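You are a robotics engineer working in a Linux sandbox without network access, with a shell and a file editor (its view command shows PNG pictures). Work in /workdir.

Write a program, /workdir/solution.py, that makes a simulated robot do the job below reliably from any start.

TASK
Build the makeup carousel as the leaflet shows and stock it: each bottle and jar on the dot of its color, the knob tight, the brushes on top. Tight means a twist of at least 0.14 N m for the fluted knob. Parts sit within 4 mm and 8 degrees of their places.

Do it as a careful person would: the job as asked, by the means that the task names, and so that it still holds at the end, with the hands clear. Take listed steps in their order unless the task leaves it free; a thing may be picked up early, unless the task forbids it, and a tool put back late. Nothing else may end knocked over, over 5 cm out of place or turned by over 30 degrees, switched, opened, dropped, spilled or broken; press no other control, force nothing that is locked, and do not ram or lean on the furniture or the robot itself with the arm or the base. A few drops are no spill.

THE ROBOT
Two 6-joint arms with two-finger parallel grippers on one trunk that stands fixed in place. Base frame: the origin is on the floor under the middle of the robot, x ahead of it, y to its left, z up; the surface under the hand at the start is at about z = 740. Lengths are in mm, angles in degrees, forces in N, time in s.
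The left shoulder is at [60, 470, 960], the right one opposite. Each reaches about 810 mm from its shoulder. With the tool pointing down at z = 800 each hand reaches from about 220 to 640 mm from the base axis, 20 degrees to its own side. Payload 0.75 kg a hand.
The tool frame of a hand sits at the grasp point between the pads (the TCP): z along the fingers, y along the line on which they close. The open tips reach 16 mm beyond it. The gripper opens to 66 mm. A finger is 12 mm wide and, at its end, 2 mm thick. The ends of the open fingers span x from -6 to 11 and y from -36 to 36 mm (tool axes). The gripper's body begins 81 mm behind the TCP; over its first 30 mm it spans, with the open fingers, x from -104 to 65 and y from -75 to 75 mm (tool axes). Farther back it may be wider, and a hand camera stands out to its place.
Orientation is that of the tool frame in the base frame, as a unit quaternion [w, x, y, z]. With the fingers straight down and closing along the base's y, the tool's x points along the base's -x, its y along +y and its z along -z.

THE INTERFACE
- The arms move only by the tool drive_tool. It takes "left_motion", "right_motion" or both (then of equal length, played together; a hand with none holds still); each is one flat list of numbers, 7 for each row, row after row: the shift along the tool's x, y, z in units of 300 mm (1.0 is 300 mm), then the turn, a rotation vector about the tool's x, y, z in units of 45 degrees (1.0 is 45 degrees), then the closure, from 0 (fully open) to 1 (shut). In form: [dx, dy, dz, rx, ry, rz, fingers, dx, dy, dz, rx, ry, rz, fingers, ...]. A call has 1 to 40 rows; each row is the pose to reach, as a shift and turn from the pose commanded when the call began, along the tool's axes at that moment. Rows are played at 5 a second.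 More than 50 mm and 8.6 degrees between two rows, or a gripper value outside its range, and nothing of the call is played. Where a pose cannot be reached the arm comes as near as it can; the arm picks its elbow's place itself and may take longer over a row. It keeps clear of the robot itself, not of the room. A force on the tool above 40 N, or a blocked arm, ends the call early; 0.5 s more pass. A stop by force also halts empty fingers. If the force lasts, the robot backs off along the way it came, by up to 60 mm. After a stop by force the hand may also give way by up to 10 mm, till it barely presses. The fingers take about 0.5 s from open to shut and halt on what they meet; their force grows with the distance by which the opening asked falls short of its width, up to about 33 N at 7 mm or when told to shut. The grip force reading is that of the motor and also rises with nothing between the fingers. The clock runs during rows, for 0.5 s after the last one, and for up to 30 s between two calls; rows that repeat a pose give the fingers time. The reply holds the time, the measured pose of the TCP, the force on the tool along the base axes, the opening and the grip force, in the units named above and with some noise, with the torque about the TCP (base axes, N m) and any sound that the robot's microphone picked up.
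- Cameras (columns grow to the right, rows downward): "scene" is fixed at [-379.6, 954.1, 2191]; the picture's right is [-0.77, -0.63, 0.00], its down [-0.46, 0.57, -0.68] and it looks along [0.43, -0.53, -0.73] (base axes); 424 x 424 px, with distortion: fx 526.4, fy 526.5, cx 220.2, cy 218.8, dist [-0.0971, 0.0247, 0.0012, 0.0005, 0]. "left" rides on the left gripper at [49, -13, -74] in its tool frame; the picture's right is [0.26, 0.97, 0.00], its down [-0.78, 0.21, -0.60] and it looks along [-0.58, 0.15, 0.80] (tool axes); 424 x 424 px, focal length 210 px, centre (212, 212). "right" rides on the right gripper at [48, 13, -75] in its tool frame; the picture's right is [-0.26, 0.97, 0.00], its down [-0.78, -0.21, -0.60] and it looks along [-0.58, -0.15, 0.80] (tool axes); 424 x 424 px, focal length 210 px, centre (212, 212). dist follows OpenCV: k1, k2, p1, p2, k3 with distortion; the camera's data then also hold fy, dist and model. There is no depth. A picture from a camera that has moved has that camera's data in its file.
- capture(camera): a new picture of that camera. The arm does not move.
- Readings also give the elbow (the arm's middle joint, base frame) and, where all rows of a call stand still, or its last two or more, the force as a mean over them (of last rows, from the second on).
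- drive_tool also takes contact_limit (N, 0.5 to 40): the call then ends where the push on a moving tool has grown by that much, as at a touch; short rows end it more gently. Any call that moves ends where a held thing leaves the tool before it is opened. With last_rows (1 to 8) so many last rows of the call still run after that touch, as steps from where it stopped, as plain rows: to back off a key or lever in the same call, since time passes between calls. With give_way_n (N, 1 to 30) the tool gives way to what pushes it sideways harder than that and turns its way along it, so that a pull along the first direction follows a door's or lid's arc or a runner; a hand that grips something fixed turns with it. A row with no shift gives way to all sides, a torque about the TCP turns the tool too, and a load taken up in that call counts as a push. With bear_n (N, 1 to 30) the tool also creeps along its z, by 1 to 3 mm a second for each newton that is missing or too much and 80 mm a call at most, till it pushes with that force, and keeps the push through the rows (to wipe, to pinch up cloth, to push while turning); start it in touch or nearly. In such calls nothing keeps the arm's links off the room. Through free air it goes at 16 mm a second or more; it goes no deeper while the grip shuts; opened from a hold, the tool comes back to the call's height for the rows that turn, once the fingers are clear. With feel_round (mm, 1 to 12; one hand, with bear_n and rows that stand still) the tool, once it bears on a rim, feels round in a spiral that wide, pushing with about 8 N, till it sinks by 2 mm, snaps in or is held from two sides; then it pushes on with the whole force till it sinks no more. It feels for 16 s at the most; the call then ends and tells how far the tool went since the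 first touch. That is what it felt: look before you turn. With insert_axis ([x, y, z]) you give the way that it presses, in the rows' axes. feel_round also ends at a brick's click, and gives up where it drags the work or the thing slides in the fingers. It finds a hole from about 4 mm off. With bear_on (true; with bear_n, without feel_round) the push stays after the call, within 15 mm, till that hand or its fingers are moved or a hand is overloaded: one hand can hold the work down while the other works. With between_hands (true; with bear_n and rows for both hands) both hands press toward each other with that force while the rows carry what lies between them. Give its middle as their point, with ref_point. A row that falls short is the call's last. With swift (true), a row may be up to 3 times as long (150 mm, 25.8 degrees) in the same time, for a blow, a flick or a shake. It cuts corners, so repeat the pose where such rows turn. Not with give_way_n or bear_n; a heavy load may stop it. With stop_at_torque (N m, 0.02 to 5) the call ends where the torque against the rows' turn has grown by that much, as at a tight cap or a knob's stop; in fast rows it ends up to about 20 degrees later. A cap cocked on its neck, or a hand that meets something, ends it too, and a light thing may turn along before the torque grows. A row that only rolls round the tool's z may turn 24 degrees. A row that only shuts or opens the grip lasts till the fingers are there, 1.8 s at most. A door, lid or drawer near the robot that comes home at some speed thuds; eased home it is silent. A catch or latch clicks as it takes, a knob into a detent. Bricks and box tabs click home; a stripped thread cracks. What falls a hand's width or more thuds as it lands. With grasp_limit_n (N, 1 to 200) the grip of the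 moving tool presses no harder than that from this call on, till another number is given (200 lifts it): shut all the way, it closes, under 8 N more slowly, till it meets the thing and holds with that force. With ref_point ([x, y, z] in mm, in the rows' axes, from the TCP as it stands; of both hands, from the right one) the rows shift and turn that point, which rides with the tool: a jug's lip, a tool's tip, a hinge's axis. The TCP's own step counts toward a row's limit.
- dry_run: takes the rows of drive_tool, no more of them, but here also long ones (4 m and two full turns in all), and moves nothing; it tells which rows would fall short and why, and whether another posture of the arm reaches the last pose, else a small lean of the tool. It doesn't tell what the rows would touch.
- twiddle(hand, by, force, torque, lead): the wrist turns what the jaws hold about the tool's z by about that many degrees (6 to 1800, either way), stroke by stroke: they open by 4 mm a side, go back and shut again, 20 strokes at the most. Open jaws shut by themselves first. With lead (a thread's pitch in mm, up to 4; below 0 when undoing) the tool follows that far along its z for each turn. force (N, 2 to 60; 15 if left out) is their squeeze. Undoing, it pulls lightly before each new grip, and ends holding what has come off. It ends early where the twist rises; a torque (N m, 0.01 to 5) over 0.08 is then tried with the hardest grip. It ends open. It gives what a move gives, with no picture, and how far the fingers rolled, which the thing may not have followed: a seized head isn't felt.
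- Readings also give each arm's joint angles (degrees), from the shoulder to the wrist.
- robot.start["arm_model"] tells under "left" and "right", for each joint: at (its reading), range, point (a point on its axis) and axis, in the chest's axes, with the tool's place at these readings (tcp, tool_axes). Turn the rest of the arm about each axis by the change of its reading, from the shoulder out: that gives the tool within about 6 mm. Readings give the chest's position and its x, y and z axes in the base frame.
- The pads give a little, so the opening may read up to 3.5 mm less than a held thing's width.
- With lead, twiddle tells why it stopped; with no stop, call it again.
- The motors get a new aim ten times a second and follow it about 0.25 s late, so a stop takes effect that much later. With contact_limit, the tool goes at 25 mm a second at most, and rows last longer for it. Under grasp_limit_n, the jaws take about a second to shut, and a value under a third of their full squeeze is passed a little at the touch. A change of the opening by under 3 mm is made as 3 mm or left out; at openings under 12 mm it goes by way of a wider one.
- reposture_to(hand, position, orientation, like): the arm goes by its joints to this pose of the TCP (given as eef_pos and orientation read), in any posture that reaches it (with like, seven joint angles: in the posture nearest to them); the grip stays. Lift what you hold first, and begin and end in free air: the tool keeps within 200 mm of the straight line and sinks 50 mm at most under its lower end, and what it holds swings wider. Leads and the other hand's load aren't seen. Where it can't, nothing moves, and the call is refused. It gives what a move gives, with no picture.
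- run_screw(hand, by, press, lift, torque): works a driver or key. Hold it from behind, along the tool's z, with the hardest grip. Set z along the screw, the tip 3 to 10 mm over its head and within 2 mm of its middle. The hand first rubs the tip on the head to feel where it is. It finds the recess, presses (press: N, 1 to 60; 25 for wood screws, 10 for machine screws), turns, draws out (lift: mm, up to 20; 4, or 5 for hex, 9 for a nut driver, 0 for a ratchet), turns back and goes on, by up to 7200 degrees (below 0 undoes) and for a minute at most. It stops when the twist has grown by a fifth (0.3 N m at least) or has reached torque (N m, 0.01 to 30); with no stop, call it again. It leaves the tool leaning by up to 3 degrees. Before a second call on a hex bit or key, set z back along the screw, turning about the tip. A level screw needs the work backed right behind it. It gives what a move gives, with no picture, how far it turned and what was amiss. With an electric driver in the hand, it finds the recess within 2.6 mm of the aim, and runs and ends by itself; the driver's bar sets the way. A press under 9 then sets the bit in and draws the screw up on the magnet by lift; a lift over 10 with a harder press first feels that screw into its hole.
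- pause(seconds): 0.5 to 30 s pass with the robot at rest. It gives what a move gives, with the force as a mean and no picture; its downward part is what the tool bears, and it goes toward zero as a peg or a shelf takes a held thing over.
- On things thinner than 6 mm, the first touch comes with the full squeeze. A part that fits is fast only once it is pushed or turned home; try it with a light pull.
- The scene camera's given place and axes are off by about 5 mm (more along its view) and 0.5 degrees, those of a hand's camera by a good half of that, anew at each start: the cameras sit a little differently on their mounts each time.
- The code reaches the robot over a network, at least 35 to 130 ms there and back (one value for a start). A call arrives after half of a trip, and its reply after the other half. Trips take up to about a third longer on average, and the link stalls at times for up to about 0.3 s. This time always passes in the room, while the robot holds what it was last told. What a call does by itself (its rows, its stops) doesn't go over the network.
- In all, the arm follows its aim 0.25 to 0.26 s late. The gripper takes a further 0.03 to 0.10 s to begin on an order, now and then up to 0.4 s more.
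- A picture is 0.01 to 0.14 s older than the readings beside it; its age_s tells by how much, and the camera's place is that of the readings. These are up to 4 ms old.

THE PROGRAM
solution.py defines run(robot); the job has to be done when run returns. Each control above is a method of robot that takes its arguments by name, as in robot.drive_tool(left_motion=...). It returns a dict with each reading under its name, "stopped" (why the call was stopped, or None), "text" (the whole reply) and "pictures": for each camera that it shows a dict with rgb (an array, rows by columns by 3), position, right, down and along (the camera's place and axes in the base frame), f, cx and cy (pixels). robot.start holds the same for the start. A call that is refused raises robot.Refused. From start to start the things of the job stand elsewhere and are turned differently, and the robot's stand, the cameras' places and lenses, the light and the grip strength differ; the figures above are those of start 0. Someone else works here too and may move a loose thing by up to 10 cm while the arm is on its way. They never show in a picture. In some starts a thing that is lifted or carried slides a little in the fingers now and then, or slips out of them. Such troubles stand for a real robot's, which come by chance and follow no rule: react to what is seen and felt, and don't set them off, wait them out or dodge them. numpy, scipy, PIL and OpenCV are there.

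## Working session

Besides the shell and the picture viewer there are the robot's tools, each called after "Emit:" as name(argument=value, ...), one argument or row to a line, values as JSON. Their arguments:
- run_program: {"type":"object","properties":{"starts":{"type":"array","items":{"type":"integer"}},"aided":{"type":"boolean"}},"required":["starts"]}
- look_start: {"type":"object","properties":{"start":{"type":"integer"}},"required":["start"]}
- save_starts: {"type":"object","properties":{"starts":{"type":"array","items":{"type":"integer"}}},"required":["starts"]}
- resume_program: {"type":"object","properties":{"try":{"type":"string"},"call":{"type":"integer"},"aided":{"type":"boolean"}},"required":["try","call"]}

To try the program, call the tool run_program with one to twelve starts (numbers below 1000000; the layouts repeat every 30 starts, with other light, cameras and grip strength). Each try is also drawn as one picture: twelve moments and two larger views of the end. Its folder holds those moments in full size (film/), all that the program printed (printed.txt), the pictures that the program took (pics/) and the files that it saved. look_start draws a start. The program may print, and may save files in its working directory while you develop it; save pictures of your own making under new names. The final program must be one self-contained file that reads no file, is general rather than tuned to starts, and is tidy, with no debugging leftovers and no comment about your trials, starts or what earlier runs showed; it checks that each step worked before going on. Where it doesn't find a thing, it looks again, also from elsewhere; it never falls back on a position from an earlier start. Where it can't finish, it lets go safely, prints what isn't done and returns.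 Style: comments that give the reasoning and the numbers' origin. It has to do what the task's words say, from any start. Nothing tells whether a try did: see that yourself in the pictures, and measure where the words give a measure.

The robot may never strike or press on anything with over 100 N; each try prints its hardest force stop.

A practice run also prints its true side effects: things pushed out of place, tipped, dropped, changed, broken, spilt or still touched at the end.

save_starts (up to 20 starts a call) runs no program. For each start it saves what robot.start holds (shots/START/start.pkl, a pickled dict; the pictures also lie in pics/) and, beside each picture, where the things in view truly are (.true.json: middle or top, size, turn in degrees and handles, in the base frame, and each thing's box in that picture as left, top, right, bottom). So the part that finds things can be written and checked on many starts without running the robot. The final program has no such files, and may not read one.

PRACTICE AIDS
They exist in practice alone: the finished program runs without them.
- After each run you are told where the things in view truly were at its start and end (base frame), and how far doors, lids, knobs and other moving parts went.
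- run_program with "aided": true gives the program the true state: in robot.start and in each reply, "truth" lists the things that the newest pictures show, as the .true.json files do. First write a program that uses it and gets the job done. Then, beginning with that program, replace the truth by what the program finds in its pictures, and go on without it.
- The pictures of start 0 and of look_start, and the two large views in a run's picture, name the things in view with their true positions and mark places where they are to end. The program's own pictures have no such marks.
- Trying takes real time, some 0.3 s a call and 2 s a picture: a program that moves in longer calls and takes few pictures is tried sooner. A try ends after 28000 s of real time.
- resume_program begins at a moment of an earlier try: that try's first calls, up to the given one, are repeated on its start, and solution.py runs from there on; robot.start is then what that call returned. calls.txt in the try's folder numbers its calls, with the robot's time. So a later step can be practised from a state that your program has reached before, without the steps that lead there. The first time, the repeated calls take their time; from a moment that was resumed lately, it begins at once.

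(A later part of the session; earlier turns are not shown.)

```bash
cd /workdir && cat src/g_arm.py src/h_find.py
```

```text
# -------------------------------------------------------------------------------- motion

OPEN = 66.0
PAD = np.array([1.5, 0.0, 8.0])   # the middle of the pads, in the tool's frame
STIFFNESS = np.array([0.75, 4.6, 4.0, 1.4, 0.65, 0.18])   # N m for a degree between aim and reading
# Friction: by how many degrees each joint's aim leads its reading at rest (row 0), while it
# moves up (row 1) and while it moves down (row -1), and how much a short move of it scatters.
LEAD = np.array([[0, -0.15, 0, 0, 0, 0], [0.1, 0.95, 0.45, 0.35, 0.22, 0.2], [-0.1, 0.15, -0.45, -0.35, -0.22, -0.2]])
SHOULDER_LEAD = (0, -0.1, -0.22)   # in the same rows: what each N m of the arm's own weight adds
SHOULDER_LIMIT = 11.6   # N m of weight; under more, the shoulder does not rise
SCATTER = np.array([0.06, 0.15, 0.15, 0.2, 0.13, 0.15])


class Trouble(Exception):
    """A step did not work; the message says how."""


class Arm:
    """One arm. It takes true poses, and makes up for its readings' errors and its friction."""

    def __init__(self, robot, side):
        self.robot, self.side = robot, side
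        self.calibration = Calibration(side)
        self.closure = 0.0
        self.held = None
        self.skew = None   # while it watches the other hand: the shift that makes the two see alike
        self.mate = None
        self.note(robot.start)
        self.aim = self.q.copy()
        self.bias = np.zeros(6)   # what the last moves needed on top of LEAD

    def note(self, reply):
        self.reply = reply
        self.q = read_joints(self.side, reply)
        self.gap = reply[self.side + "_finger_gap"]
        if self.mate and self.mate.reply is not reply:   # an arm at rest creeps by millimetres
            self.mate.note(reply)

    @property
    def T(self):
        return self.calibration.tool(self.q)

    @property
    def watcher(self):
        """The arm whose camera best shows how this one's load meets its seat."""
        return self if self.mate.skew is None else self.mate

    @property
    def mass(self):
        return self.held.kind.mass if self.held else 0.0

    def balls(self, q, gap):
        """Balls that fill the hand and the forearm."""
        T, joints = self.calibration.tool(q), chain(self.side, self.calibration.true_joints(q))[1]
        hand = hand_balls(self.side, round(gap))
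        forearm = np.c_[np.linspace(joints[3], joints[2], 8), np.full(8, 40)]
        return np.vstack([np.c_[carry(T, hand[:, :3]), hand[:, 3]], forearm])

    def reading_for(self, T):
        q = self.calibration.reading_for(T)
        if q is None:
            raise Trouble("the %s arm cannot reach there" % self.side)
        return q

    def lead(self, q, ways):
        weight = gravity_load(self.side, q)
        lead = LEAD[ways, np.arange(6)] + self.bias - (gravity_load(self.side, q, self.mass) - weight) / STIFFNESS
        lead[1] = min(lead[1] + SHOULDER_LEAD[ways[1]] * weight[1], 69.8 - q[1])   # its range ends at 70
        return lead

    def play(self, aims, **options):
        """Plays joint aims as rows. Returns False if the robot ended the call early."""
        # Within the limits for a row. Under a heavy load, haste reads as a force and stops the call.
        steps, longest = [self.aim], 40 if self.mass < 0.2 else 16
        for aim in aims:
            d = offset(chain(self.side, steps[-1])[0], chain(self.side, aim)[0])
            rolls = np.array_equal(steps[-1][:5], aim[:5])
            n = 1 + int(max(norm(d[:3]) / longest, norm(d[3:]) / (16 if rolls else 7.5)))
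            steps += list(np.linspace(steps[-1], aim, n + 1)[1:])
        # Twenty rows turn by less than half a circle, so their rotation vectors stay unambiguous.
        for first in range(1, len(steps), 20):
            start, batch = chain(self.side, self.aim)[0], steps[first:first + 20]
            rows = [np.r_[offset(start, chain(self.side, aim)[0]) / np.repeat((300, 45), 3), self.closure]
                    for aim in batch]
            try:
                self.note(self.robot.drive_tool(**{self.side + "_motion": np.ravel(rows).tolist()}, **options))
            except self.robot.Refused as refusal:
                raise Trouble("a move was refused (%s)" % refusal)
            if self.reply["stopped"] or "out of reach" in self.reply["text"]:
                self.take_aim()
                return False
            self.aim = batch[-1]
        return True

    def take_aim(self):
        """Rows count from the commanded pose. Where a call has left that unknown, this sets it."""
        self.aim = self.q.copy()
        reading = [self.reply[self.side + name] for name in ("_eef_pos", "_orientation", "_joint angles")]
        with contextlib.suppress(self.robot.Refused):
            self.note(self.robot.reposture_to(hand=self.side, **dict(zip(("position", "orientation", "like"), reading))))

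    @property
    def grips(self):
        # The pads give by up to 3.5 mm, and by 1.3 mm on the thin dividers.
        return self.held is not None and self.gap > max(self.held.kind.grip.width - 5, 1.2)

    def track(self, readings, free=True):
        """Leads the joints through a list of readings. In free air, it learns from how they follow."""
        aims, before, ways, runs, self.skew = [], self.q, np.zeros(6, int), np.zeros(6), None
        for q in readings:
            step = np.where(np.abs(q - before) > 0.03, q - before, 0)
            runs = np.where(step * ways < 0, 0, runs) + np.abs(step)
            ways = np.where(step != 0, np.sign(step).astype(int), ways)
            before = before + step
            aims.append(q + self.lead(q, ways))
        finished = self.play(aims + aims[-1:])
        if self.held and not self.grips:
            raise Trouble("the %s slipped out of the fingers" % self.held.name)
        if not finished:
            raise Trouble("the %s arm was stopped" % self.side)
        if free:
            self.bias += 0.5 * np.clip(readings[-1] - self.q, -1, 1) * (ways != 0)

    def straight(self, A, B, step):
        """Readings along the straight way between two poses, with a gentle start and end."""
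        d = offset(A, B)
        n = 2 + int(1.5 * max(norm(d[:3]) / step, norm(d[3:]) / 7))
        return [self.reading_for(A @ nudge(d * share)) for share in eased(n)]

    def line(self, T, step=25, free=True):
        self.track(self.straight(self.T, T, step), free)

    def settle(self, T, point, spreads, tries=8):
        """Corrects until a point that rides with the tool is where it would be with the tool at T,
        to within spreads (shifts and turns in the base's axes)."""
        frame = pose(point, T[:3, :3].T)
        for attempt in range(tries + 1):
            miss = offset(self.T @ frame, T @ frame) / spreads
            # That is five times the scatter of a move, and more force than friction feigns.
            if attempt and miss[2] * spreads[2] < -5 and self.reply[self.side + "_force"][2] > 7:
                self.relax()
                raise Trouble("the %s hand has come down on something" % self.side)
            if norm(miss) < 1 or attempt == tries:
                return
            J = transfer(inverse(frame)) @ jacobian(self.side, self.q) / np.array(spreads)[:, None]
            # Each joint that moves adds its scatter, so as few as possible are to move.
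            offers = []
            for chosen in itertools.product((0, 1), repeat=6):
                A = J * chosen
                step = np.linalg.solve(A.T @ A + np.eye(6) / 4, A.T @ miss)
                offers.append((norm(miss - A @ step) ** 2 + norm(A * SCATTER) ** 2, step))
            self.track([self.q + min(offers[1:], key=lambda offer: offer[0])[1]])

    def roll(self, angle):
        """Rolls the downward hand to an angle. Returns the twist (N m) that the wrist then bears,
        its own friction included: the mean of what its lag and the torque reading tell."""
        for step in np.linspace(self.aim[5], angle, 2 + int(abs(angle - self.aim[5]) / 160))[1:]:
            if not self.play([np.r_[self.aim[:5], step]] * 2):
                raise Trouble("the %s wrist was stopped" % self.side)
        return ((self.aim[5] - self.q[5]) * STIFFNESS[5] + self.reply[self.side + "_torque"][2]) / 2

    def open_to(self, gap):
        if abs(self.closure - (1 - min(gap, OPEN) / OPEN)) > 0.01:
            self.closure = 1 - min(gap, OPEN) / OPEN
            self.play([self.aim] * 2)

    def shut(self):
        self.closure = 1.0
        self.play([self.aim] * 2, grasp_limit_n=200)

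    def relax(self):
        """Stops pressing on what the hand has met."""
        self.play([self.q + self.lead(self.q, np.zeros(6, int))] * 2)

    def look(self):
        picture = Picture(self.robot.capture(camera=self.side)["pictures"][self.side], self.calibration, self.q)
        picture.cover_fingers(self.gap)
        if self.skew is not None:
            picture.skew = self.skew
        return picture


def eased(n):
    return (1 - np.cos(np.pi * np.arange(1, n + 1) / n)) / 2


def swing(a, b):
    """Readings between two postures, by the joints."""
    n = 2 + int(1.5 * np.max(np.abs(b - a) / (4, 4, 5, 7, 7, 7)))
    return [a + (b - a) * share for share in eased(n)]


# ------------------------------------------------------------------------ finding things

# Where the pads go on a part, how wide it is there, and the turns at which they lie flat on it
# (a period as for parts). The fingertips reach 9 mm lower than these points. With the tool's best
# tilt, its camera sees past the part's top to its foot.
Grip = collections.namedtuple("Grip", "points width period tilt", defaults=[0])


class Kind:
    """A sort of part. It looks the same after a turn by its period; 0 means that it is round.
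    Its mass (kg) is what an arm has to bear, and its lead the point that enters its seat first."""

    def __init__(self, name, shape, radius, height, period=0, grip=None, mass=0.05, proxy=None, lead=(0, 0, 0)):
        self.name, self.shape, self.radius, self.height, self.period = name, shape, radius, height, period
        self.grip, self.mass, self.lead = grip, mass, lead
        self.proxy = proxy or shape   # what its colours are looked for with
        self.doubt = 12 if proxy else 4   # px by which the colours alone may misplace it

    def balls(self):
        """Points all over it, as balls without a radius."""
        points = self.shape.edges(np.array([1e4, 0, 0]))[:, :3]
        low = points * (1, 1, 0)
        points = np.vstack([points, low, low * 0.5])
        _, first = np.unique(np.rint(points / (4 + self.radius / 7)), axis=0, return_index=True)
        return np.c_[points[first], np.zeros(len(first))]

    @functools.cache
    def pattern(self, slant):
        """Points on the part and on the table round it, with their paints and weights, for an eye
        that lies toward +x, slant degrees from straight above. They hold for any turn of the part."""
        R = turn(1, slant)
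        middle = UP * self.height / 2
        eye = middle + R[:, 2] * 420
        half = 1.25 * np.hypot(self.radius, self.height / 2 * R[0, 2]) + 8
        u, v = np.meshgrid(*[np.linspace(-half, half, 41)] * 2)
        rays = middle + np.outer(u, R[:, 0]) + np.outer(v, R[:, 1]) - eye
        ground = eye - rays * (eye[2] / rays[:, 2:])
        names = np.array([str(paint) for paint, _, _ in self.proxy.solids] + ["ground"])
        casts = [self.proxy.cast(ground @ turn(2, yaw), eye @ turn(2, yaw)) for yaw in (0, 30, 60, 90)]
        seen = np.array([names[which] for which, _ in casts])
        paints = np.where((seen == seen[0]).all(0), seen[0], "None")
        away = cv2.distanceTransform((seen == "ground").all(0).reshape(u.shape).astype(np.uint8), cv2.DIST_L2, 3)
        away = away.ravel() * half / 20
        paints[(paints == "ground") & ((away < 3) | (away > 8 + half / 20))] = "None"
        points = ground + casts[0][1][:, None] * (eye - ground)
        groups = {p: np.flatnonzero(paints == p) for p in sorted(set(paints) - {"None"})}
        shares = {p: np.sqrt(len(i)) for p, i in groups.items() if p != "ground"}
        shares["ground"] = 0.4 * sum(shares.values())
        pattern = []
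        for paint, i in groups.items():
            share = shares[paint] / sum(shares.values())
            i = i[np.random.RandomState(0).permutation(len(i))[:int(4 + 60 * share)]]
            pattern.append((paint, points[i], share))
        return pattern

    def colour_score(self, picture, spots, thinning=1):
        """For each spot on the table: how much the picture looks as if the part stood there
        (0 to 1), and how much that view counts."""
        camera = picture.camera
        back = inverse(camera)
        feet = np.c_[spots, np.full(len(spots), TABLE_Z)]
        to_eye = camera[:3, 3] - feet - UP * self.height / 2
        distance = np.linalg.norm(to_eye, axis=1)
        slants = 10 * np.rint(np.degrees(np.arccos(to_eye[:, 2] / distance)) / 10).astype(int)
        middles = carry(back, feet + UP * self.height / 2)
        in_view = (middles[:, 2] > 30) & (np.abs(middles[:, :2]).max(1) < middles[:, 2] + self.radius)
        score, cover = np.zeros((2, len(spots)))
        for slant in np.unique(slants[in_view & (slants <= 60)]):
            i = np.flatnonzero(in_view & (slants == slant))
            toward = unit(to_eye[i] * (1, 1, 0))
            axes = np.stack([toward, np.cross(UP, toward), toward * 0 + UP], 1) @ camera[:3, :3]
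            for paint, points, share in self.pattern(int(slant)):
                pixels = picture.project(carry(back, feet[i])[:, None] + points[::thinning] @ axes)
                shown = picture.shows(pixels)
                u, v = np.moveaxis(np.rint(pixels).astype(int) * shown[..., None], -1, 0)
                # A geometric mean over the paints, so that each of them has to be there.
                alike = ((likeness(picture.tints[v, u], paint) * shown).sum(1) + 0.03) / (shown.sum(1) + 0.1)
                score[i] += share * np.log(np.maximum(alike, 0.01))
                cover[i] += share * shown.mean(1)
        return np.exp(score) * (cover > 0), np.clip(2 * cover - 1, 0, 1) * np.minimum(350 / distance, 1.5) ** 2

    def likely_spots(self, pictures, taken=(), count=1, last=(0, 0)):
        """The spots on the table, clear of the (spot, radius) that are taken, where the pictures
        together best show the part: (score, spot). Its last known spot is looked at first."""
        def agreement(spots, thinning):
            scores, weights = np.moveaxis([self.colour_score(p, spots, thinning) for p in pictures], 1, 0)
            return (scores * weights).sum(0) / (weights.sum(0) + 0.03 * len(pictures))

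        def grid(middle, half, step):
            x, y = np.meshgrid(*(m + np.arange(-(h // step), h // step + 1) * step for m, h in zip(middle, half)))
            return np.c_[x.ravel(), y.ravel()]

        step = 4 + self.radius // 4
        spots = grid((455, 0), (305, 700), step)   # all that the arms reach of the table
        for at, radius in taken:
            spots = spots[np.linalg.norm(spots - at, axis=1) > self.radius + radius - 6]
        rough, found = agreement(spots, 4), []
        seeds = [last] if np.linalg.norm(spots - last, axis=1).min() < step else []
        for _ in range(count):
            seeds.append(spots[rough.argmax()])
            rough[np.linalg.norm(spots - seeds[-1], axis=1) < 2 * self.radius] = -1
        for spot in seeds:
            for _ in range(3):   # uphill, until the best spot is no longer at the grid's border
                near = grid(spot, (step, step), step / 5)
                scores = agreement(near, 1)
                spot, moved = near[scores.argmax()], np.abs(near[scores.argmax()] - spot).max()
                if moved < 0.7 * step:
                    break
            if all(norm(spot - other) > step / 4 for _, other in found):
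                found.append((scores.max(), spot))
        return sorted(found, key=lambda offer: -offer[0])


def lump(paint, radius, z0, z1):
    s = Shape()
    s.solid(paint, prism(polygon(radius), z0, z1))
    return s


def rack_proxy():
    s = lump("pink", 40, 30, 80)
    s.solid(None, prism(rectangle(104, 116), 0, 20))
    return s


FOOT = Kind("foot", foot_shape(), 75, 52, 0, Grip([(0, 0, 38)], 16, 0), 0.0)   # it is never lifted
RING = Kind("glide ring", ring_shape(), 28, 12, 0, Grip([(0, 0, 10.5)], 56, 0))
TURNTABLE = Kind("turntable", turntable_shape(), 113, 38, 360, Grip([(0, 0, 19)], 24, 90), 0.35)
JARS = [Kind(p + " jar", jar_shape(p), 20.4, 40, 0, Grip([(0, 0, 29)], 40.8, 0)) for p in ("yellow", "teal")]
LACQUERS = [Kind(p + " lacquer", lacquer_shape(p), 15, 74, 0, Grip([(0, 0, 56)], 16.2, 0)) for p in ("purple", "red")]
PERFUME = Kind("perfume", bottle_shape("blue", 45, 23.4, 56, "gold", 79), 26, 79, 180, Grip([(0, 0, 71)], 19, 0))
FOUNDATIONS = [Kind(p + " foundation", bottle_shape(p, 27.3, 27.3, 59.4, "black", 83), 20, 83, 90,
                    Grip([(0, 0, 75)], 19, 0)) for p in ("tan", "brown")]
COLUMN = Kind("column", column_shape(), 24, 122, 90, Grip([(0, 0, 82)], 46, 90), 0.1)
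DIVIDER = Kind("divider", divider_shape(), 44, 100, 360, Grip([(-16, 0, 80), (-20, 0, 88)], 4, 180, 13), lead=(-44, 0, 0))
DECK = Kind("deck", deck_shape(), 70, 20, 90, Grip([(*at, 17.5) for at in CUPS], 30, 0), 0.12)
KNOB = Kind("knob", knob_shape(), 14.8, 37, 0, Grip([(0, 0, 26)], 29.6, 0))
BRUSH = Kind("brush", brush_shape(), 17.3, 70, 0, Grip([(0, 0, 57)], 34.8, 0, 15))
RACK = Kind("rack", rack_shape(RACK_SLOTS), 70, 104, 180, proxy=rack_proxy())
EMPTY_RACK = Kind("rack", rack_shape(), 78, 20, 360, proxy=lump("rack", 52, 0, 20))
# In the order of the search: a thing that has the colours of another comes after it.
KIT = [TURNTABLE, FOOT, DECK, RACK, PERFUME, *LACQUERS, *JARS, *FOUNDATIONS, *[BRUSH] * 4, RING, COLUMN, KNOB]


def toppled(kind, paint, middle, height, rolls=(0,), slope=0):
    """How a part lies once it has fallen over. It is looked for by the paint that it has round the
    point middle mm up its axis; that point is then height mm above the table. Returns a kind that
    stands for this patch of paint, and the part's poses in that kind's frame."""
    patch = Kind(kind.name, kind.shape, height, 2 * height, proxy=lump(paint, 0.9 * height, 0, 1.8 * height))
    return patch, [pose(UP * height, turn(1, 90 - slope) @ turn(2, roll)) @ pose(-UP * middle) for roll in rolls]


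TOPPLED = {PERFUME: toppled(PERFUME, "blue", 28, 11.7, (90,)), COLUMN: toppled(COLUMN, "white", 51, 22.5, (0, 34, 56)),
           KNOB: toppled(KNOB, "gold", 24, 14.5), BRUSH: toppled(BRUSH, "bristle", 58, 16.6, slope=5),
           **{kind: toppled(kind, kind.name.split()[0], middle, height) for kinds, middle, height in
              ((JARS, 16, 20), (LACQUERS, 19, 15), (FOUNDATIONS, 30, 13.7)) for kind in kinds}}


# ----------------------------------------------------------------------------- the survey

LANDMARKS = [FOOT, TURNTABLE, DECK, PERFUME, *LACQUERS, FOUNDATIONS[0]]   # none is like anything else


def finger_sighting(pictures, gap):
    """Where the camera sits on its mount. The fingers are all that stays sharp in a mean picture."""
    first = pictures[0]
    mean = Picture(dict(first.data, rgb=np.mean([p.data["rgb"] for p in pictures], 0)), first.calibration, first.q)
    fit = mean.fit(fingers_shape(gap), inverse(camera_mount(first.calibration.side)),
                   firmness(Calibration.SPREAD[12:]), reaches=(24, 16, 10, 6, 4, 3, 2, 1.5, 1.5))
    if fit.match < 0.7:
        raise Trouble("a hand camera does not show its fingers where they should be")
    return Sighting(first.calibration, first.q, None, fit)


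def colour_sightings(pictures):
    """Rough bearings of the landmarks, picture by picture, for a first calibration."""
    sightings, places = [], {}
    for kind in LANDMARKS:
        found = [(*kind.likely_spots([p])[0], p) for p in pictures]
        scores, spots = np.array([f[0] for f in found]), np.array([f[1] for f in found])
        # Uncalibrated views of one thing lie up to some 60 mm apart.
        friends = (np.linalg.norm(spots[:, None] - spots, axis=2) < 60) & (scores > 0.5)
        group = np.flatnonzero(friends[(friends @ scores ** 4).argmax()])
        if len(group) < 2:
            continue
        places[kind] = upright(*spots[group].mean(0), TABLE_Z)
        for i in group:
            p = found[i][2]
            T = inverse(p.camera) @ upright(*spots[i], TABLE_Z)
            ray = unit(inverse(T)[:3, 3])
            info = np.zeros((6, 6))
            info[:3, :3] = (np.eye(3) - 0.99 * np.outer(ray, ray)) / 4.0 ** 2
            sightings.append(Sighting(p.calibration, p.q, kind, Fit(T, info, 1.0, 1.0)))
    return sightings, places
```

```bash
cd /workdir && cat src/i_world.py
```

```text
# ------------------------------------------------------------------------- the world model

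class Thing:
    """A part and where it is: on the table, on another thing, or in a hand (its parent)."""

    def __init__(self, kind, T, parent=None):
        self.kind, self.name = kind, kind.name
        self.seat = None   # where it has been built in
        self.home = None   # for a part that cannot stand by itself: where it can be put back
        self.tried = []    # the tool's poses in which it could not be taken
        self.put(T, parent)

    def put(self, T, parent=None):
        self.parent = parent
        self.local = T if parent is None else inverse(parent.T) @ T

    def slide(self, T):
        """Moves it toward a pose as far as it goes by sliding and turning on what it rests on."""
        level = unturned(self.T)
        d = offset(self.T @ level, T @ level)
        self.put(shifted(spun(self.T, d[5]), (*d[:2], 0)), self.parent)

    @property
    def T(self):
        return self.local if self.parent is None else self.parent.T @ self.local

    @property
    def spot(self):
        return self.T[:2, 3]

    @property
    def lies(self):
        return lean_of(self.T) > 45

    @property
    def ball(self):
        """The middle and the radius of a ball that holds it."""
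        return carry(self.T, UP * self.kind.height / 2), np.hypot(self.kind.radius, self.kind.height / 2)

    def depth(self, T):
        """How far the fingertips of a tool at T reach below its top."""
        return carry(self.T, self.kind.balls[:, :3])[:, 2].max() - carry(T, PAD)[2] + 9


class Seat(collections.namedtuple("Seat", "host local period entry guide play chamfer",
                                  defaults=(0, 0.0, None, 1.3, 6.5))):
    """A place where a part is to go: its pose on a host (None for the table), after what turn the
    part fits again (0: any), how far above the seat it first touches, the thing to aim by, from
    how far aside the part still finds its way in, and how deep it may sink on a miss."""

    @property
    def T(self):
        return self.local if self.host is None else self.host.T @ self.local

    @property
    def inside(self):
        """Below this height, the part is past the chamfers."""
        return self.entry - min(self.chamfer, self.entry / 2)

    def turned(self, degrees):
        return self._replace(local=spun(self.local, degrees))


class Table:
    """Where the table top is bare, as two pictures at least show, and where something tall stands."""
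    CELL = 5.0
    CORNER = np.array([100.0, -850.0])

    def __init__(self, pictures, things):
        cells = np.moveaxis(np.mgrid[:170, :340], 0, -1) * self.CELL + self.CORNER
        votes = np.zeros(cells.shape[:2], int)
        for p in pictures:
            points = carry(inverse(p.camera), np.insert(cells, 2, TABLE_Z, axis=-1))
            pixels = p.project(points)
            shown = p.shows(pixels) & (points[..., 2] > 50)
            u, v = np.moveaxis(np.rint(pixels).astype(int) * shown[..., None], -1, 0)
            votes += shown & (likeness(p.tints[v, u], "table") > 0.5)
        known = np.any([np.linalg.norm(cells - t.spot, axis=-1) < t.kind.radius + 12 for t in things], 0)
        speck = np.ones((3, 3), np.uint8)
        other = cv2.morphologyEx((~known & (votes < 2)).astype(np.uint8), cv2.MORPH_OPEN, speck)
        # Toward the robot the table just ends. Elsewhere the leaflet or a wall stands in the way.
        tall = (~known & (votes < 1) & ((cells[..., 0] > 480) | (cells[..., 1] < -560))).astype(np.uint8)
        tall = cv2.morphologyEx(tall, cv2.MORPH_OPEN, np.ones((7, 7), np.uint8))
        self.bare, self.open = (cv2.distanceTransform(1 - m, cv2.DIST_L2, 5) * self.CELL for m in (other, tall))

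    def read(self, layer, points):
        i = np.clip(np.rint((points[..., :2] - self.CORNER) / self.CELL).astype(int), 0, np.array(layer.shape) - 1)
        return layer[i[..., 0], i[..., 1]]

    def room(self, spots):
        """How far the table reaches round each spot."""
        return self.read(self.bare, spots)

    def distance(self, points):
        """How far points are from the walls and the leaflet, which is 270 mm high."""
        apart = self.read(self.open, points)
        return np.where(points[:, 1] < -560, apart, np.maximum(apart, points[:, 2] - 1020))


def room_to_stand(balls):
    """How far balls are from the robot's plate, and from the wide foot and the tower of each arm.
    The sizes are those at which dry_run finds the way barred."""
    x, y, z, radius = balls.T
    off_axis = np.hypot(x - 60, np.abs(y) - 470)
    parts = ((x - 172, z - 835), (off_axis - 109, z - 895), (off_axis - 76, z - 1020))
    return (np.max(parts, 1) - radius).min()


class World:
    """All that is known of the things on the table."""

    def __init__(self):
        self.things = []
        self.table = None

    def loose(self):
        return [t for t in self.things if t.parent is None]

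    def clearance(self, balls, apart=(), enough=30.0):
        """The least distance between balls and anything but the table top and the things apart."""
        least = min(enough, room_to_stand(balls), (self.table.distance(balls[:, :3]) - balls[:, 3]).min())
        for thing in self.things:
            if thing not in apart:
                middle, radius = thing.ball
                near = balls[np.linalg.norm(balls[:, :3] - middle, axis=1) - balls[:, 3] < radius + least]
                if len(near):
                    gaps = thing.kind.shape.distance(carry(inverse(thing.T), near[:, :3])) - near[:, 3]
                    least = min(least, gaps.min())
        return least

    def one(self, kind):
        return self.all(kind)[0]

    def all(self, kind):
        return [t for t in self.things if t.kind is kind]

    def shape(self, thing):
        """What a thing is looked for by. The rack is mostly hidden by its dividers, so they count
        too. So does the turntable's column, which is much nearer to a camera above."""
        riders = [t for t in self.things if t.parent is thing]
        if thing.kind is EMPTY_RACK:
            return rack_shape([t.local for t in riders])
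        if any(t.kind is COLUMN and t.seat for t in riders):
            return thing.kind.shape.joined(COLUMN.shape, FLOOR)
        return thing.kind.shape

    def in_the_way(self, thing, camera):
        """The shapes, with their poses in the camera's frame, that may hide some of a thing."""
        def cone(t):
            middle, radius = t.ball
            ray = middle - camera[:3, 3]
            return unit(ray), np.arcsin(min(1.0, radius / norm(ray)))

        (way, width), back = cone(thing), inverse(camera)
        return [(t.kind.shape, back @ t.T) for t in self.things
                if t is not thing and not (t.parent is thing and thing.kind is EMPTY_RACK)
                and np.arccos(np.clip(cone(t)[0] @ way, -1, 1)) < cone(t)[1] + width]

    def best_views(self, thing, pictures):
        weights = [thing.kind.colour_score(p, thing.spot[None], 2)[1][0] for p in pictures]
        return [pictures[i] for i in np.argsort(weights)[::-1] if weights[i] > 0.1]

    def find_turn(self, thing, pictures, turns, span, pivot=None):
        """Gives a thing the one of some turns at which its edges best agree with the pictures."""
        poses = [spun(thing.T, by, pivot) for by in turns]
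        if pictures and len(poses) > 1:
            shape = self.shape(thing)
            scores = [[score for score, _ in p.search(shape, inverse(p.camera) @ poses, span)] for p in pictures]
            thing.put(poses[np.sum(scores, 0).argmax()], thing.parent)

    def sight(self, thing, picture, span, spreads=(6, 6, 6, 2, 2, 5)):
        """Fits a thing to a picture, up to span pixels from where it is expected. The spreads of
        its pose hold in the base's axes."""
        shape, others = self.shape(thing), self.in_the_way(thing, picture.camera)
        expected = inverse(picture.camera) @ thing.T
        (_, start), = picture.search(shape, [expected], span, others)
        return picture.fit(shape, expected, firmness(spreads, unturned(thing.T)), others, start=start)

    def sight_among(self, thing, picture, poses, span, prior):
        """The best fit of a thing near any of many poses."""
        shape, others = self.shape(thing), self.in_the_way(thing, picture.camera)
        poses = inverse(picture.camera) @ poses
        results = picture.search(shape, poses, span, others)
        best = np.argsort([-score for score, _ in results])[:6]
        return max((picture.fit(shape, poses[i], prior, others, start=results[i][1]) for i in best), key=evidence)

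    def locate(self, thing, pictures, may_lie=False):
        """Puts a thing where the pictures show one on the table. Returns whether they do."""
        kind, before, offers = thing.kind, thing.T, []
        taken = [(t.spot, t.kind.radius) for t in self.things
                 if thing not in (t, t.parent) and t.T[2, 3] < TABLE_Z + 30]
        ways = [(kind, [np.eye(4)])] + ([TOPPLED[kind]] if may_lie and kind in TOPPLED else [])
        ways += [(RACK, [np.eye(4)])] * (kind is EMPTY_RACK)
        for finder, rests in ways:
            turns = np.arange(0, max(kind.period, 1) if finder is kind else 360, min(6, 300 / kind.radius))
            spots = finder.likely_spots(pictures, taken, 5, before[:2, 3])
            for (score, spot), rest in itertools.product(spots, rests):
                if score > max(0.25, 0.6 * spots[0][0]):
                    thing.put(upright(*spot, TABLE_Z) @ rest)
                    views = self.best_views(thing, pictures)[:3]
                    self.find_turn(thing, views[:2], turns, finder.doubt, (*spot, 0))
                    fits = [self.sight(thing, p, finder.doubt) for p in views]
                    if fits and may_lie:
                        thing.slide(views[0].camera @ fits[0].T)
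                    offers.append((score * np.mean([fit.match for fit in fits] or [0]) ** 2, thing.T))
        merit, T = max(offers, key=lambda offer: offer[0], default=(0, None))
        thing.put(T if merit > 0.2 else before)
        return merit > 0.2

    def search(self, kinds, pictures):
        """Starts anew, with a thing of each kind that the pictures show. Returns the kinds that they don't."""
        earlier, self.things, missing = {t.kind: t.T for t in self.things}, [], []
        for kind in kinds:
            thing = Thing(kind, earlier.get(kind, np.eye(4)))
            if self.locate(thing, pictures):
                self.things.append(thing)
            else:
                missing.append(kind)
        return missing

    def dot_colours(self, pictures):
        """The tint of the dot in each of the turntable's pockets."""
        turntable, tints = self.one(TURNTABLE), []
        for at, _ in POCKETS:
            points, seen = np.c_[polygon(6, at), np.full(24, FLOOR + 0.5)], []
            for p in pictures:
                T = inverse(p.camera) @ turntable.T
                pixels = p.project(carry(T, points))
                shown = p.shows(pixels) & (carry(T, points)[:, 2] > 30)
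                for shape, where in [(TURNTABLE.shape, T), *self.in_the_way(turntable, p.camera)]:
                    shown &= shape.cast(carry(inverse(where) @ T, points), inverse(where)[:3, 3], -0.4)[0] < 0
                u, v = np.rint(pixels[shown]).astype(int).T
                seen += list(p.tints[v, u])
            tints.append(np.median(seen, 0) if seen else None)
        return tints

    def refine(self, pictures, own_fingers):
        """Fits the calibrations and the places of the things to the edges in all pictures."""
        views = {t: self.best_views(t, pictures) for t in self.things}
        for rough in (True, False):
            sightings = [Sighting(p.calibration, p.q, t, self.sight(t, p, t.kind.doubt if rough else 1))
                         for t in views for p in views[t]]
            places = {t: t.T for t in self.things}
            misses = adjust(own_fingers + [s for s in sightings if s.fit.match > 0.55], places)
            for thing, T in places.items():
                thing.put(upright(*T[:2, 3], TABLE_Z, yaw_of(T)))
        return misses

    def unpack_rack(self):
        """From now on, the dividers are things of their own."""
        rack = self.one(RACK)
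        rack.kind = EMPTY_RACK
        for slot in RACK_SLOTS:
            self.things.append(Thing(DIVIDER, rack.T @ slot, rack))
            self.things[-1].home = Seat(rack, slot, 180, 16, rack)
```

```bash
cd /workdir && cat src/j_plan.py
```

```text
# ------------------------------------------------------------------------------- planning

TRAVEL_Z = TABLE_Z + 145   # over the tallest loose thing, wherever someone may have put it
BRACE_GAP = 18
TILTS = (0, 10, 20, 28, 36, 44, 50, 53, 56, -12, -24)
REST_TILTS = (40, 50, 60, 75, 90)   # for a part that lies; from its axis, like TILTS

# A way to move a thing: the arm, the tool's pose in the thing's frame, and how far the fingers
# open to take it.
Plan = collections.namedtuple("Plan", "cost arm grasp opening")


def leaning(position, yaw, tilt):
    """A tool that points down, and tilt degrees toward yaw. Its camera is on the opposite side."""
    return pose(position, turn(2, yaw) @ turn(1, -tilt) @ POINTING_DOWN)


def facing(point, yaw, tilt, distance):
    """A leaning tool whose camera sees a point from some distance, a little short of the fingertips."""
    return leaning(point, yaw, tilt) @ pose(np.array([0.33, 0, -0.94]) * distance + (-48, 0, 75))


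def turns(period):
    return range(0, 360, period or 15)


def moved_balls(T, balls):
    return np.c_[carry(T, balls[:, :3]), balls[:, 3]]


def room_between(these, those):
    """The least distance between two sets of balls, in space or in a plane."""
    return (np.linalg.norm(these[:, None, :-1] - those[:, :-1], axis=-1) - these[:, -1:] - those[:, -1]).min()


def within_reach(side, T):
    """The pose T, drawn toward the shoulder as far as the arm needs."""
    wrist = T[:3, 3] - T[:3, 2] * HAND - SHOULDER[side]
    excess = norm(wrist[:2]) - np.sqrt(max(590 ** 2 - wrist[2] ** 2, 0))
    return shifted(T, -max(excess, 0) * unit(wrist * (1, 1, 0)))


class Planner:
    """Chooses grasps and ways that the arms can reach and that touch nothing."""

    def __init__(self, world, arms):
        self.world, self.arms = world, arms
        self.keep_clear = []   # discs (spot, radius) on which nothing is to be parked

    def nearer_arm(self, spot):
        return min(self.arms, key=lambda arm: norm(spot - SHOULDER[arm.side][:2]))

    def clearance(self, arm, q, gap, apart=(), load=None):
        """The room round an arm in a posture, and round its load (kind, pose in the tool's frame).
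        apart lists the things and arms that don't count."""
        balls = arm.balls(q, gap)
        # The fingertips may come close to the table top; the rest of the hand may not.
        body = balls[balls[:, 3] > 0]
        least = min((body[:, 2] - body[:, 3]).min() - TABLE_Z, balls[:, 2].min() - TABLE_Z + 10)
        # The robot keeps clear of itself by its readings, not by where the hand truly is.
        least = min(least, room_to_stand(moved_balls(chain(arm.side, q)[0], hand_balls(arm.side, round(gap)))))
        if load:
            balls = np.vstack([balls, moved_balls(arm.calibration.tool(q) @ load[1], load[0].balls)])
        for other in self.arms:
            if other is not arm and other not in apart:
                least = min(least, room_between(balls, other.balls(other.q, other.gap)) - 10)
        return min(least, self.world.clearance(balls, apart))

    def posture_cost(self, arm, T, lift, mass):
        """How awkward it is for an arm to come straight down to T from lift mm above."""
        postures = [arm.calibration.reading_for(raised(T, by)) for by in (0, lift)]
        cost = sum(strain(q) for q in postures)
        return cost if cost < np.inf and gravity_load(arm.side, postures[0], mass)[1] < SHOULDER_LIMIT else np.inf

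    def crowding(self, arm, T, gap, apart):
        """How close the hand comes to other things on its way down to T, as a cost."""
        room = min(self.clearance(arm, arm.reading_for(raised(T, by)), gap, [*apart, *self.arms]) for by in (3, 18, 35))
        return np.inf if room < 2.5 else 3 * max(0, 1 - room / 14) ** 2

    def lift_over(self, seat):
        return max(TRAVEL_Z - seat.T[2, 3], seat.entry + 25, 35)

    def grasps(self, arm, thing, seat):
        """The tool's poses, in a thing's frame, in which an arm might hold it: (cost, pose)."""
        grip = thing.kind.grip
        if thing.lies:
            # The tool slants toward the thing's foot, so that it can also hold it upright.
            down = heading(-thing.T[2, :2])
            for tilt, way in itertools.product(REST_TILTS, (1, -1)):
                yield 0.0, leaning(grip.points[0], down + 90 - 90 * way, tilt * way) @ pose(-PAD)
            return
        tilts = [tilt for tilt in TILTS if tilt >= grip.tilt - 24 or seat.host is None]
        for point, yaw, tilt in itertools.product(grip.points, turns(grip.period), tilts):
            if not grip.period:   # one of the turns is to point straight away from the shoulder
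                yaw += heading(carry(thing.T, point)[:2] - SHOULDER[arm.side][:2]) - yaw_of(thing.T)
            # A tool that leans backward hides the seat from its camera. A deep grip is the safer.
            cost = (max(tilt, 0) / 40) ** 2 + (min(tilt - grip.tilt * bool(seat.host), 0) / 18) ** 2 + 2 * (tilt > 45)
            cost += 0.1 * (point[2] - grip.points[0][2])
            # At the very end of the reach, the fingers' last millimetres have to do.
            yield cost, leaning(point, yaw, tilt) @ pose(-PAD - UP * 4 * (tilt > 45))

    def plan(self, thing, seat, lift=None):
        """The cheapest way to take a thing to a seat, or None. With lift, it only rises so far."""
        width, options, known = thing.kind.grip.width, [], {}
        opening = min(OPEN, width + (13 if thing.kind is DIVIDER else 22))

        def cached(function, arm, T, *more):
            key = (function, arm, *np.round(T[:3].ravel(), 2), more[0])
            if key not in known:
                known[key] = function(arm, T, *more)
            return known[key]

        for arm in self.arms:
            for cost, grasp in self.grasps(arm, thing, seat):
                T = thing.T @ grasp
                cost += sum(3 * np.exp(-(norm(offset(T, tried)) / 22) ** 2) for tried in thing.tried)
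                cost += self.posture_cost(arm, T, lift or max(TRAVEL_Z - thing.T[2, 3], 35), thing.kind.mass)
                if thing.kind is FOOT:   # it is best pushed with a pad, not dragged by their friction
                    cost += 1.5 - 1.5 * abs(T[:2, 1] @ unit(seat.T[:2, 3] - thing.spot))
                if cost < np.inf:
                    for end in (seat.turned(by).T @ grasp for by in turns(seat.period)):
                        total = cost + 1.5 * cached(self.posture_cost, arm, end, lift or self.lift_over(seat), thing.kind.mass)
                        if total < np.inf:
                            options.append((Plan(total, arm, grasp, opening), T, end))
        best = None
        for plan, T, end in sorted(options, key=lambda option: option[0].cost):
            if best and plan.cost >= best.cost:
                break
            cost = plan.cost + cached(self.crowding, plan.arm, T, opening, [thing])
            if cost < (best.cost if best else np.inf):
                cost += cached(self.crowding, plan.arm, end, width + 9, [thing])
                if cost < (best.cost if best else np.inf):
                    best = plan._replace(cost=cost)
        return best

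    def best_turn(self, arm, seat, lift=None):
        """The seat, turned so that the arm best brings what it holds there; None if it can't."""
        thing, offers = arm.held, []
        for by in turns(seat.period):
            turned = seat.turned(by)
            T = turned.T @ inverse(thing.local)
            cost = 1.5 * self.posture_cost(arm, T, lift or self.lift_over(seat), arm.mass)
            if cost < np.inf:
                offers.append((cost + self.crowding(arm, T, thing.kind.grip.width + 9, [thing]), turned))
        cost, turned = min(offers, key=lambda offer: offer[0], default=(np.inf, None))
        return turned if cost < np.inf else None

    def viewpoint(self, arm, point, distance, turned):
        """A pose from which an arm's camera sees a point from above, some distance away. The hand
        is turned by about so many degrees from pointing away from its shoulder."""
        outward, offers = heading(point[:2] - SHOULDER[arm.side][:2]), []
        for yaw, tilt, farther in itertools.product(range(-180, 180, 30), (-20, -5, 10, 25), (0, 50)):
            T = facing(point, yaw, tilt, distance + farther)
            T = raised(T, max(0, TRAVEL_Z + 20 - T[2, 3]))
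            cost = (wrap(yaw - turned - outward) / 60) ** 2 + (tilt / 30) ** 2 + farther / 25
            offers.append((cost + strain(arm.calibration.reading_for(T)), T))
        for cost, T in sorted(offers, key=lambda offer: offer[0]):
            if cost < np.inf and self.clearance(arm, arm.reading_for(T), OPEN, self.arms) > 15:
                return T
        return within_reach(arm.side, leaning((*point[:2], TRAVEL_Z + 110), outward, 30))

    def lookout(self, helper, arm, seat):
        """A pose from which a helper sees the face of the divider that an arm holds over a seat, all
        the way down, or None."""
        swept = np.vstack([arm.balls(arm.reading_for(raised(arm.T, -by)), arm.gap) for by in (0, 60, 120)])
        point, offers = carry(seat.T, (-10, 0, 105)), []
        for yaw, tilt, distance in itertools.product(turns(0), (20, 35, 50), (230, 280, 330)):
            T, edge_on = facing(point, yaw, tilt, distance), np.cos(np.radians(yaw - yaw_of(seat.T))) ** 2
            if edge_on < 0.7:
                cost = 3 * edge_on + ((tilt - 35) / 20) ** 2 + distance / 80
                offers.append((cost + strain(helper.calibration.reading_for(T)), T))
        for cost, T in sorted(offers, key=lambda offer: offer[0]):
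            if cost < np.inf:
                q = helper.reading_for(T)
                if self.clearance(helper, q, OPEN) > 25 and room_between(helper.balls(q, OPEN), swept) > 35:
                    return T
        return None

    def brace(self, arm):
        """How an arm can pinch the outer end of a divider, clear of a hand that turns the knob:
        the divider and the tool's pose in its frame."""
        def profile(balls):
            return np.c_[np.linalg.norm(balls[:, :2], axis=1), balls[:, 2:]]

        on_knob = raised(self.world.one(DECK).T, DECK_FLOOR + 29) @ leaning((0, 0, 0), 0, 0) @ pose(-PAD)
        swept, offers = hand_balls(arm.side, 40), []
        for divider, tilt in itertools.product(self.world.all(DIVIDER), range(10, 55, 5)):
            grasp = leaning((36, 0, 42), 0, -tilt) @ pose(-PAD)
            postures = [arm.calibration.reading_for(divider.T @ grasp @ pose((0, 0, -back))) for back in (0, 35, 70)]
            cost = sum(strain(q) for q in postures)
            if cost < np.inf:
                room = min(self.clearance(arm, q, BRACE_GAP, [divider, *self.arms]) for q in postures)
                balls = moved_balls(inverse(on_knob), arm.balls(postures[0], BRACE_GAP))
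                spare = room_between(profile(balls), profile(swept))
                if room > 3 and spare > 8:
                    offers.append((cost + 10 / room + 30 / spare, divider, grasp))
        if not offers:
            raise Trouble("the %s hand cannot hold the carousel" % arm.side)
        return min(offers, key=lambda offer: offer[0])[1:]

    def route(self, arm, goal):
        """Readings that take an arm, with what it holds, up, over everything and down to a pose."""
        load = arm.held and (arm.held.kind, arm.held.local)
        lowest = hand_balls(arm.side, round(arm.gap))
        lowest = np.vstack([lowest, moved_balls(load[1], load[0].balls)]) if load else lowest

        def room(q):
            return self.clearance(arm, q, arm.gap, [arm.held], load)

        def over(T, height):
            balls = moved_balls(T, lowest)
            return within_reach(arm.side, raised(T, max(0, height - (balls[:, 2] - balls[:, 3]).min())))

        offers = []
        for height, inward in itertools.product(TRAVEL_Z + np.array([0, 30, 60, 95, 130]), (0, 60, 120)):
            a, b = over(arm.T, height), over(goal, height)
            across = swing(arm.reading_for(a), arm.reading_for(b))
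            if inward:   # a swing bulges away from the shoulder; this draws its middle in
                middle = arm.calibration.tool((across[0] + across[-1]) / 2)
                drawn = shifted(middle, inward * unit((SHOULDER[arm.side] - middle[:3, 3]) * (1, 1, 0)))
                drawn = arm.calibration.reading_for(drawn)
                if strain(drawn) == np.inf:
                    continue
                bend = np.sin(np.pi * eased(len(across)))
                across = list(across + np.outer(bend, drawn - (across[0] + across[-1]) / 2))
            readings = across
            if norm(offset(arm.T, a)) > 4:
                readings = arm.straight(arm.T, a, 30) + readings
            if norm(offset(b, goal)) > 0.1:
                readings = readings + arm.straight(b, goal, 30)
            between = [(p + q) / 2 for p, q in zip(across, across[1:])]
            offers.append((min(room(q) for q in across + between), readings))
            if offers[-1][0] > 14:
                break
        least, readings = max(offers, key=lambda offer: offer[0])
        if least < 4:
            raise Trouble("no free way for the %s arm" % arm.side)
        return readings

    def parking(self, thing, mover, taker):
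        """Seats on the bare table, the best first, that one arm reaches and another reaches with ease."""
        spots = np.mgrid[220:660:15.0, -640:640:15.0].reshape(2, -1).T
        discs = [(t.spot, t.kind.radius) for t in self.world.loose() if t is not thing] + self.keep_clear
        room = np.min([np.linalg.norm(spots - at, axis=1) - radius for at, radius in discs], 0)
        room = np.minimum(room, self.world.table.room(spots) + 15) - thing.kind.radius
        spots, room = spots[room > 28], room[room > 28]
        costs = np.maximum(0, 1 - room / 70) * 3 + np.linalg.norm(spots - thing.spot, axis=1) / 400
        for arm, far in ((mover, 620), (taker, 530)):
            reach = np.linalg.norm(spots - SHOULDER[arm.side][:2], axis=1)
            costs += (np.maximum(0, reach - far) ** 2 + np.maximum(0, 280 - reach) ** 2) / 45 ** 2
        seats = []
        for spot in spots[np.argsort(costs)]:
            if all(norm(spot - seat.T[:2, 3]) > 40 for seat in seats) and len(seats) < 10:
                seats.append(Seat(None, upright(*spot, TABLE_Z)))
        return seats

    def stowage(self, thing, seat=None):
        """A plan and a parking place for a thing, or None. With a seat, an arm has to be able to
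        take it on from there to that."""
        mover, here, parent = self.nearer_arm(thing.spot), thing.T, thing.parent
        for taker in self.arms[::-1] if seat else [mover]:
            for parking in self.parking(thing, mover, taker):
                plan = self.plan(thing, parking)
                thing.put(parking.T)
                onward = plan and (not seat or self.plan(thing, seat))
                thing.put(here, parent)
                if onward:
                    return plan, parking
        if thing.lies:   # it is laid across the arm's way first, which makes it easy to stand up
            for parking in self.parking(thing, mover, mover):
                spot = parking.T[:2, 3]
                across = heading(spot - SHOULDER[mover.side][:2]) + 90 - heading(here[:2, 2])
                parking = Seat(None, shifted(spun(here, across), (*(spot - thing.spot), 0)), 180)
                plan = self.plan(thing, parking)
                if plan:
                    return plan, parking
        return None

    def site(self):
        """Where to build: a spot that both arms reach well and that few things have to leave.
        Returns it and these things, and keeps the foot's way there clear from now on."""
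        foot, offers = self.world.one(FOOT), []
        for spot in [foot.spot, *np.mgrid[310:480:10.0, -160:100:10.0].reshape(2, -1).T]:
            left, right = (norm(spot - SHOULDER[side][:2]) for side in ("left", "right"))
            # The right arm sets most parts and needs to point straight down over the middle.
            cost = (max(0, right - 520) / 22) ** 2 + (max(0, left - 580) / 35) ** 2
            if spot[0] < 310 or right > 545 or cost > 25 or self.world.table.room(spot) < FOOT.radius - 5:
                continue
            lane = np.linspace(foot.spot, spot, 12)
            blockers = []
            for t in self.world.loose():
                beside_lane = np.linalg.norm(lane - t.spot, axis=1).min() - t.kind.radius - FOOT.radius
                beside_rim = norm(spot - t.spot) - t.kind.radius - TURNTABLE.radius
                # The ring and the turntable are gone by the time the carousel is wide. The knob
                # and the brushes are taken from beside it when it is tall.
                needed = -np.inf if t.kind in (RING, TURNTABLE) else 45 if t.kind in (KNOB, BRUSH) else 22
                if t is not foot and (beside_lane < 8 + t.kind.height / 8 or beside_rim < needed):
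                    blockers.append(t)
                    cost += {EMPTY_RACK: np.inf, TURNTABLE: 6, DECK: 3}.get(t.kind, 1)
            discs = [(at, FOOT.radius) for at in lane] + [(spot, TURNTABLE.radius + 25)]
            offers.append((cost + norm(spot - foot.spot) / 300, spot, discs, blockers))
        cost, *choice = min(offers, key=lambda offer: offer[0], default=(np.inf,))
        if cost == np.inf:
            raise Trouble("no room for the carousel within reach of both arms")
        spot, self.keep_clear, blockers = choice
        return spot, blockers
```

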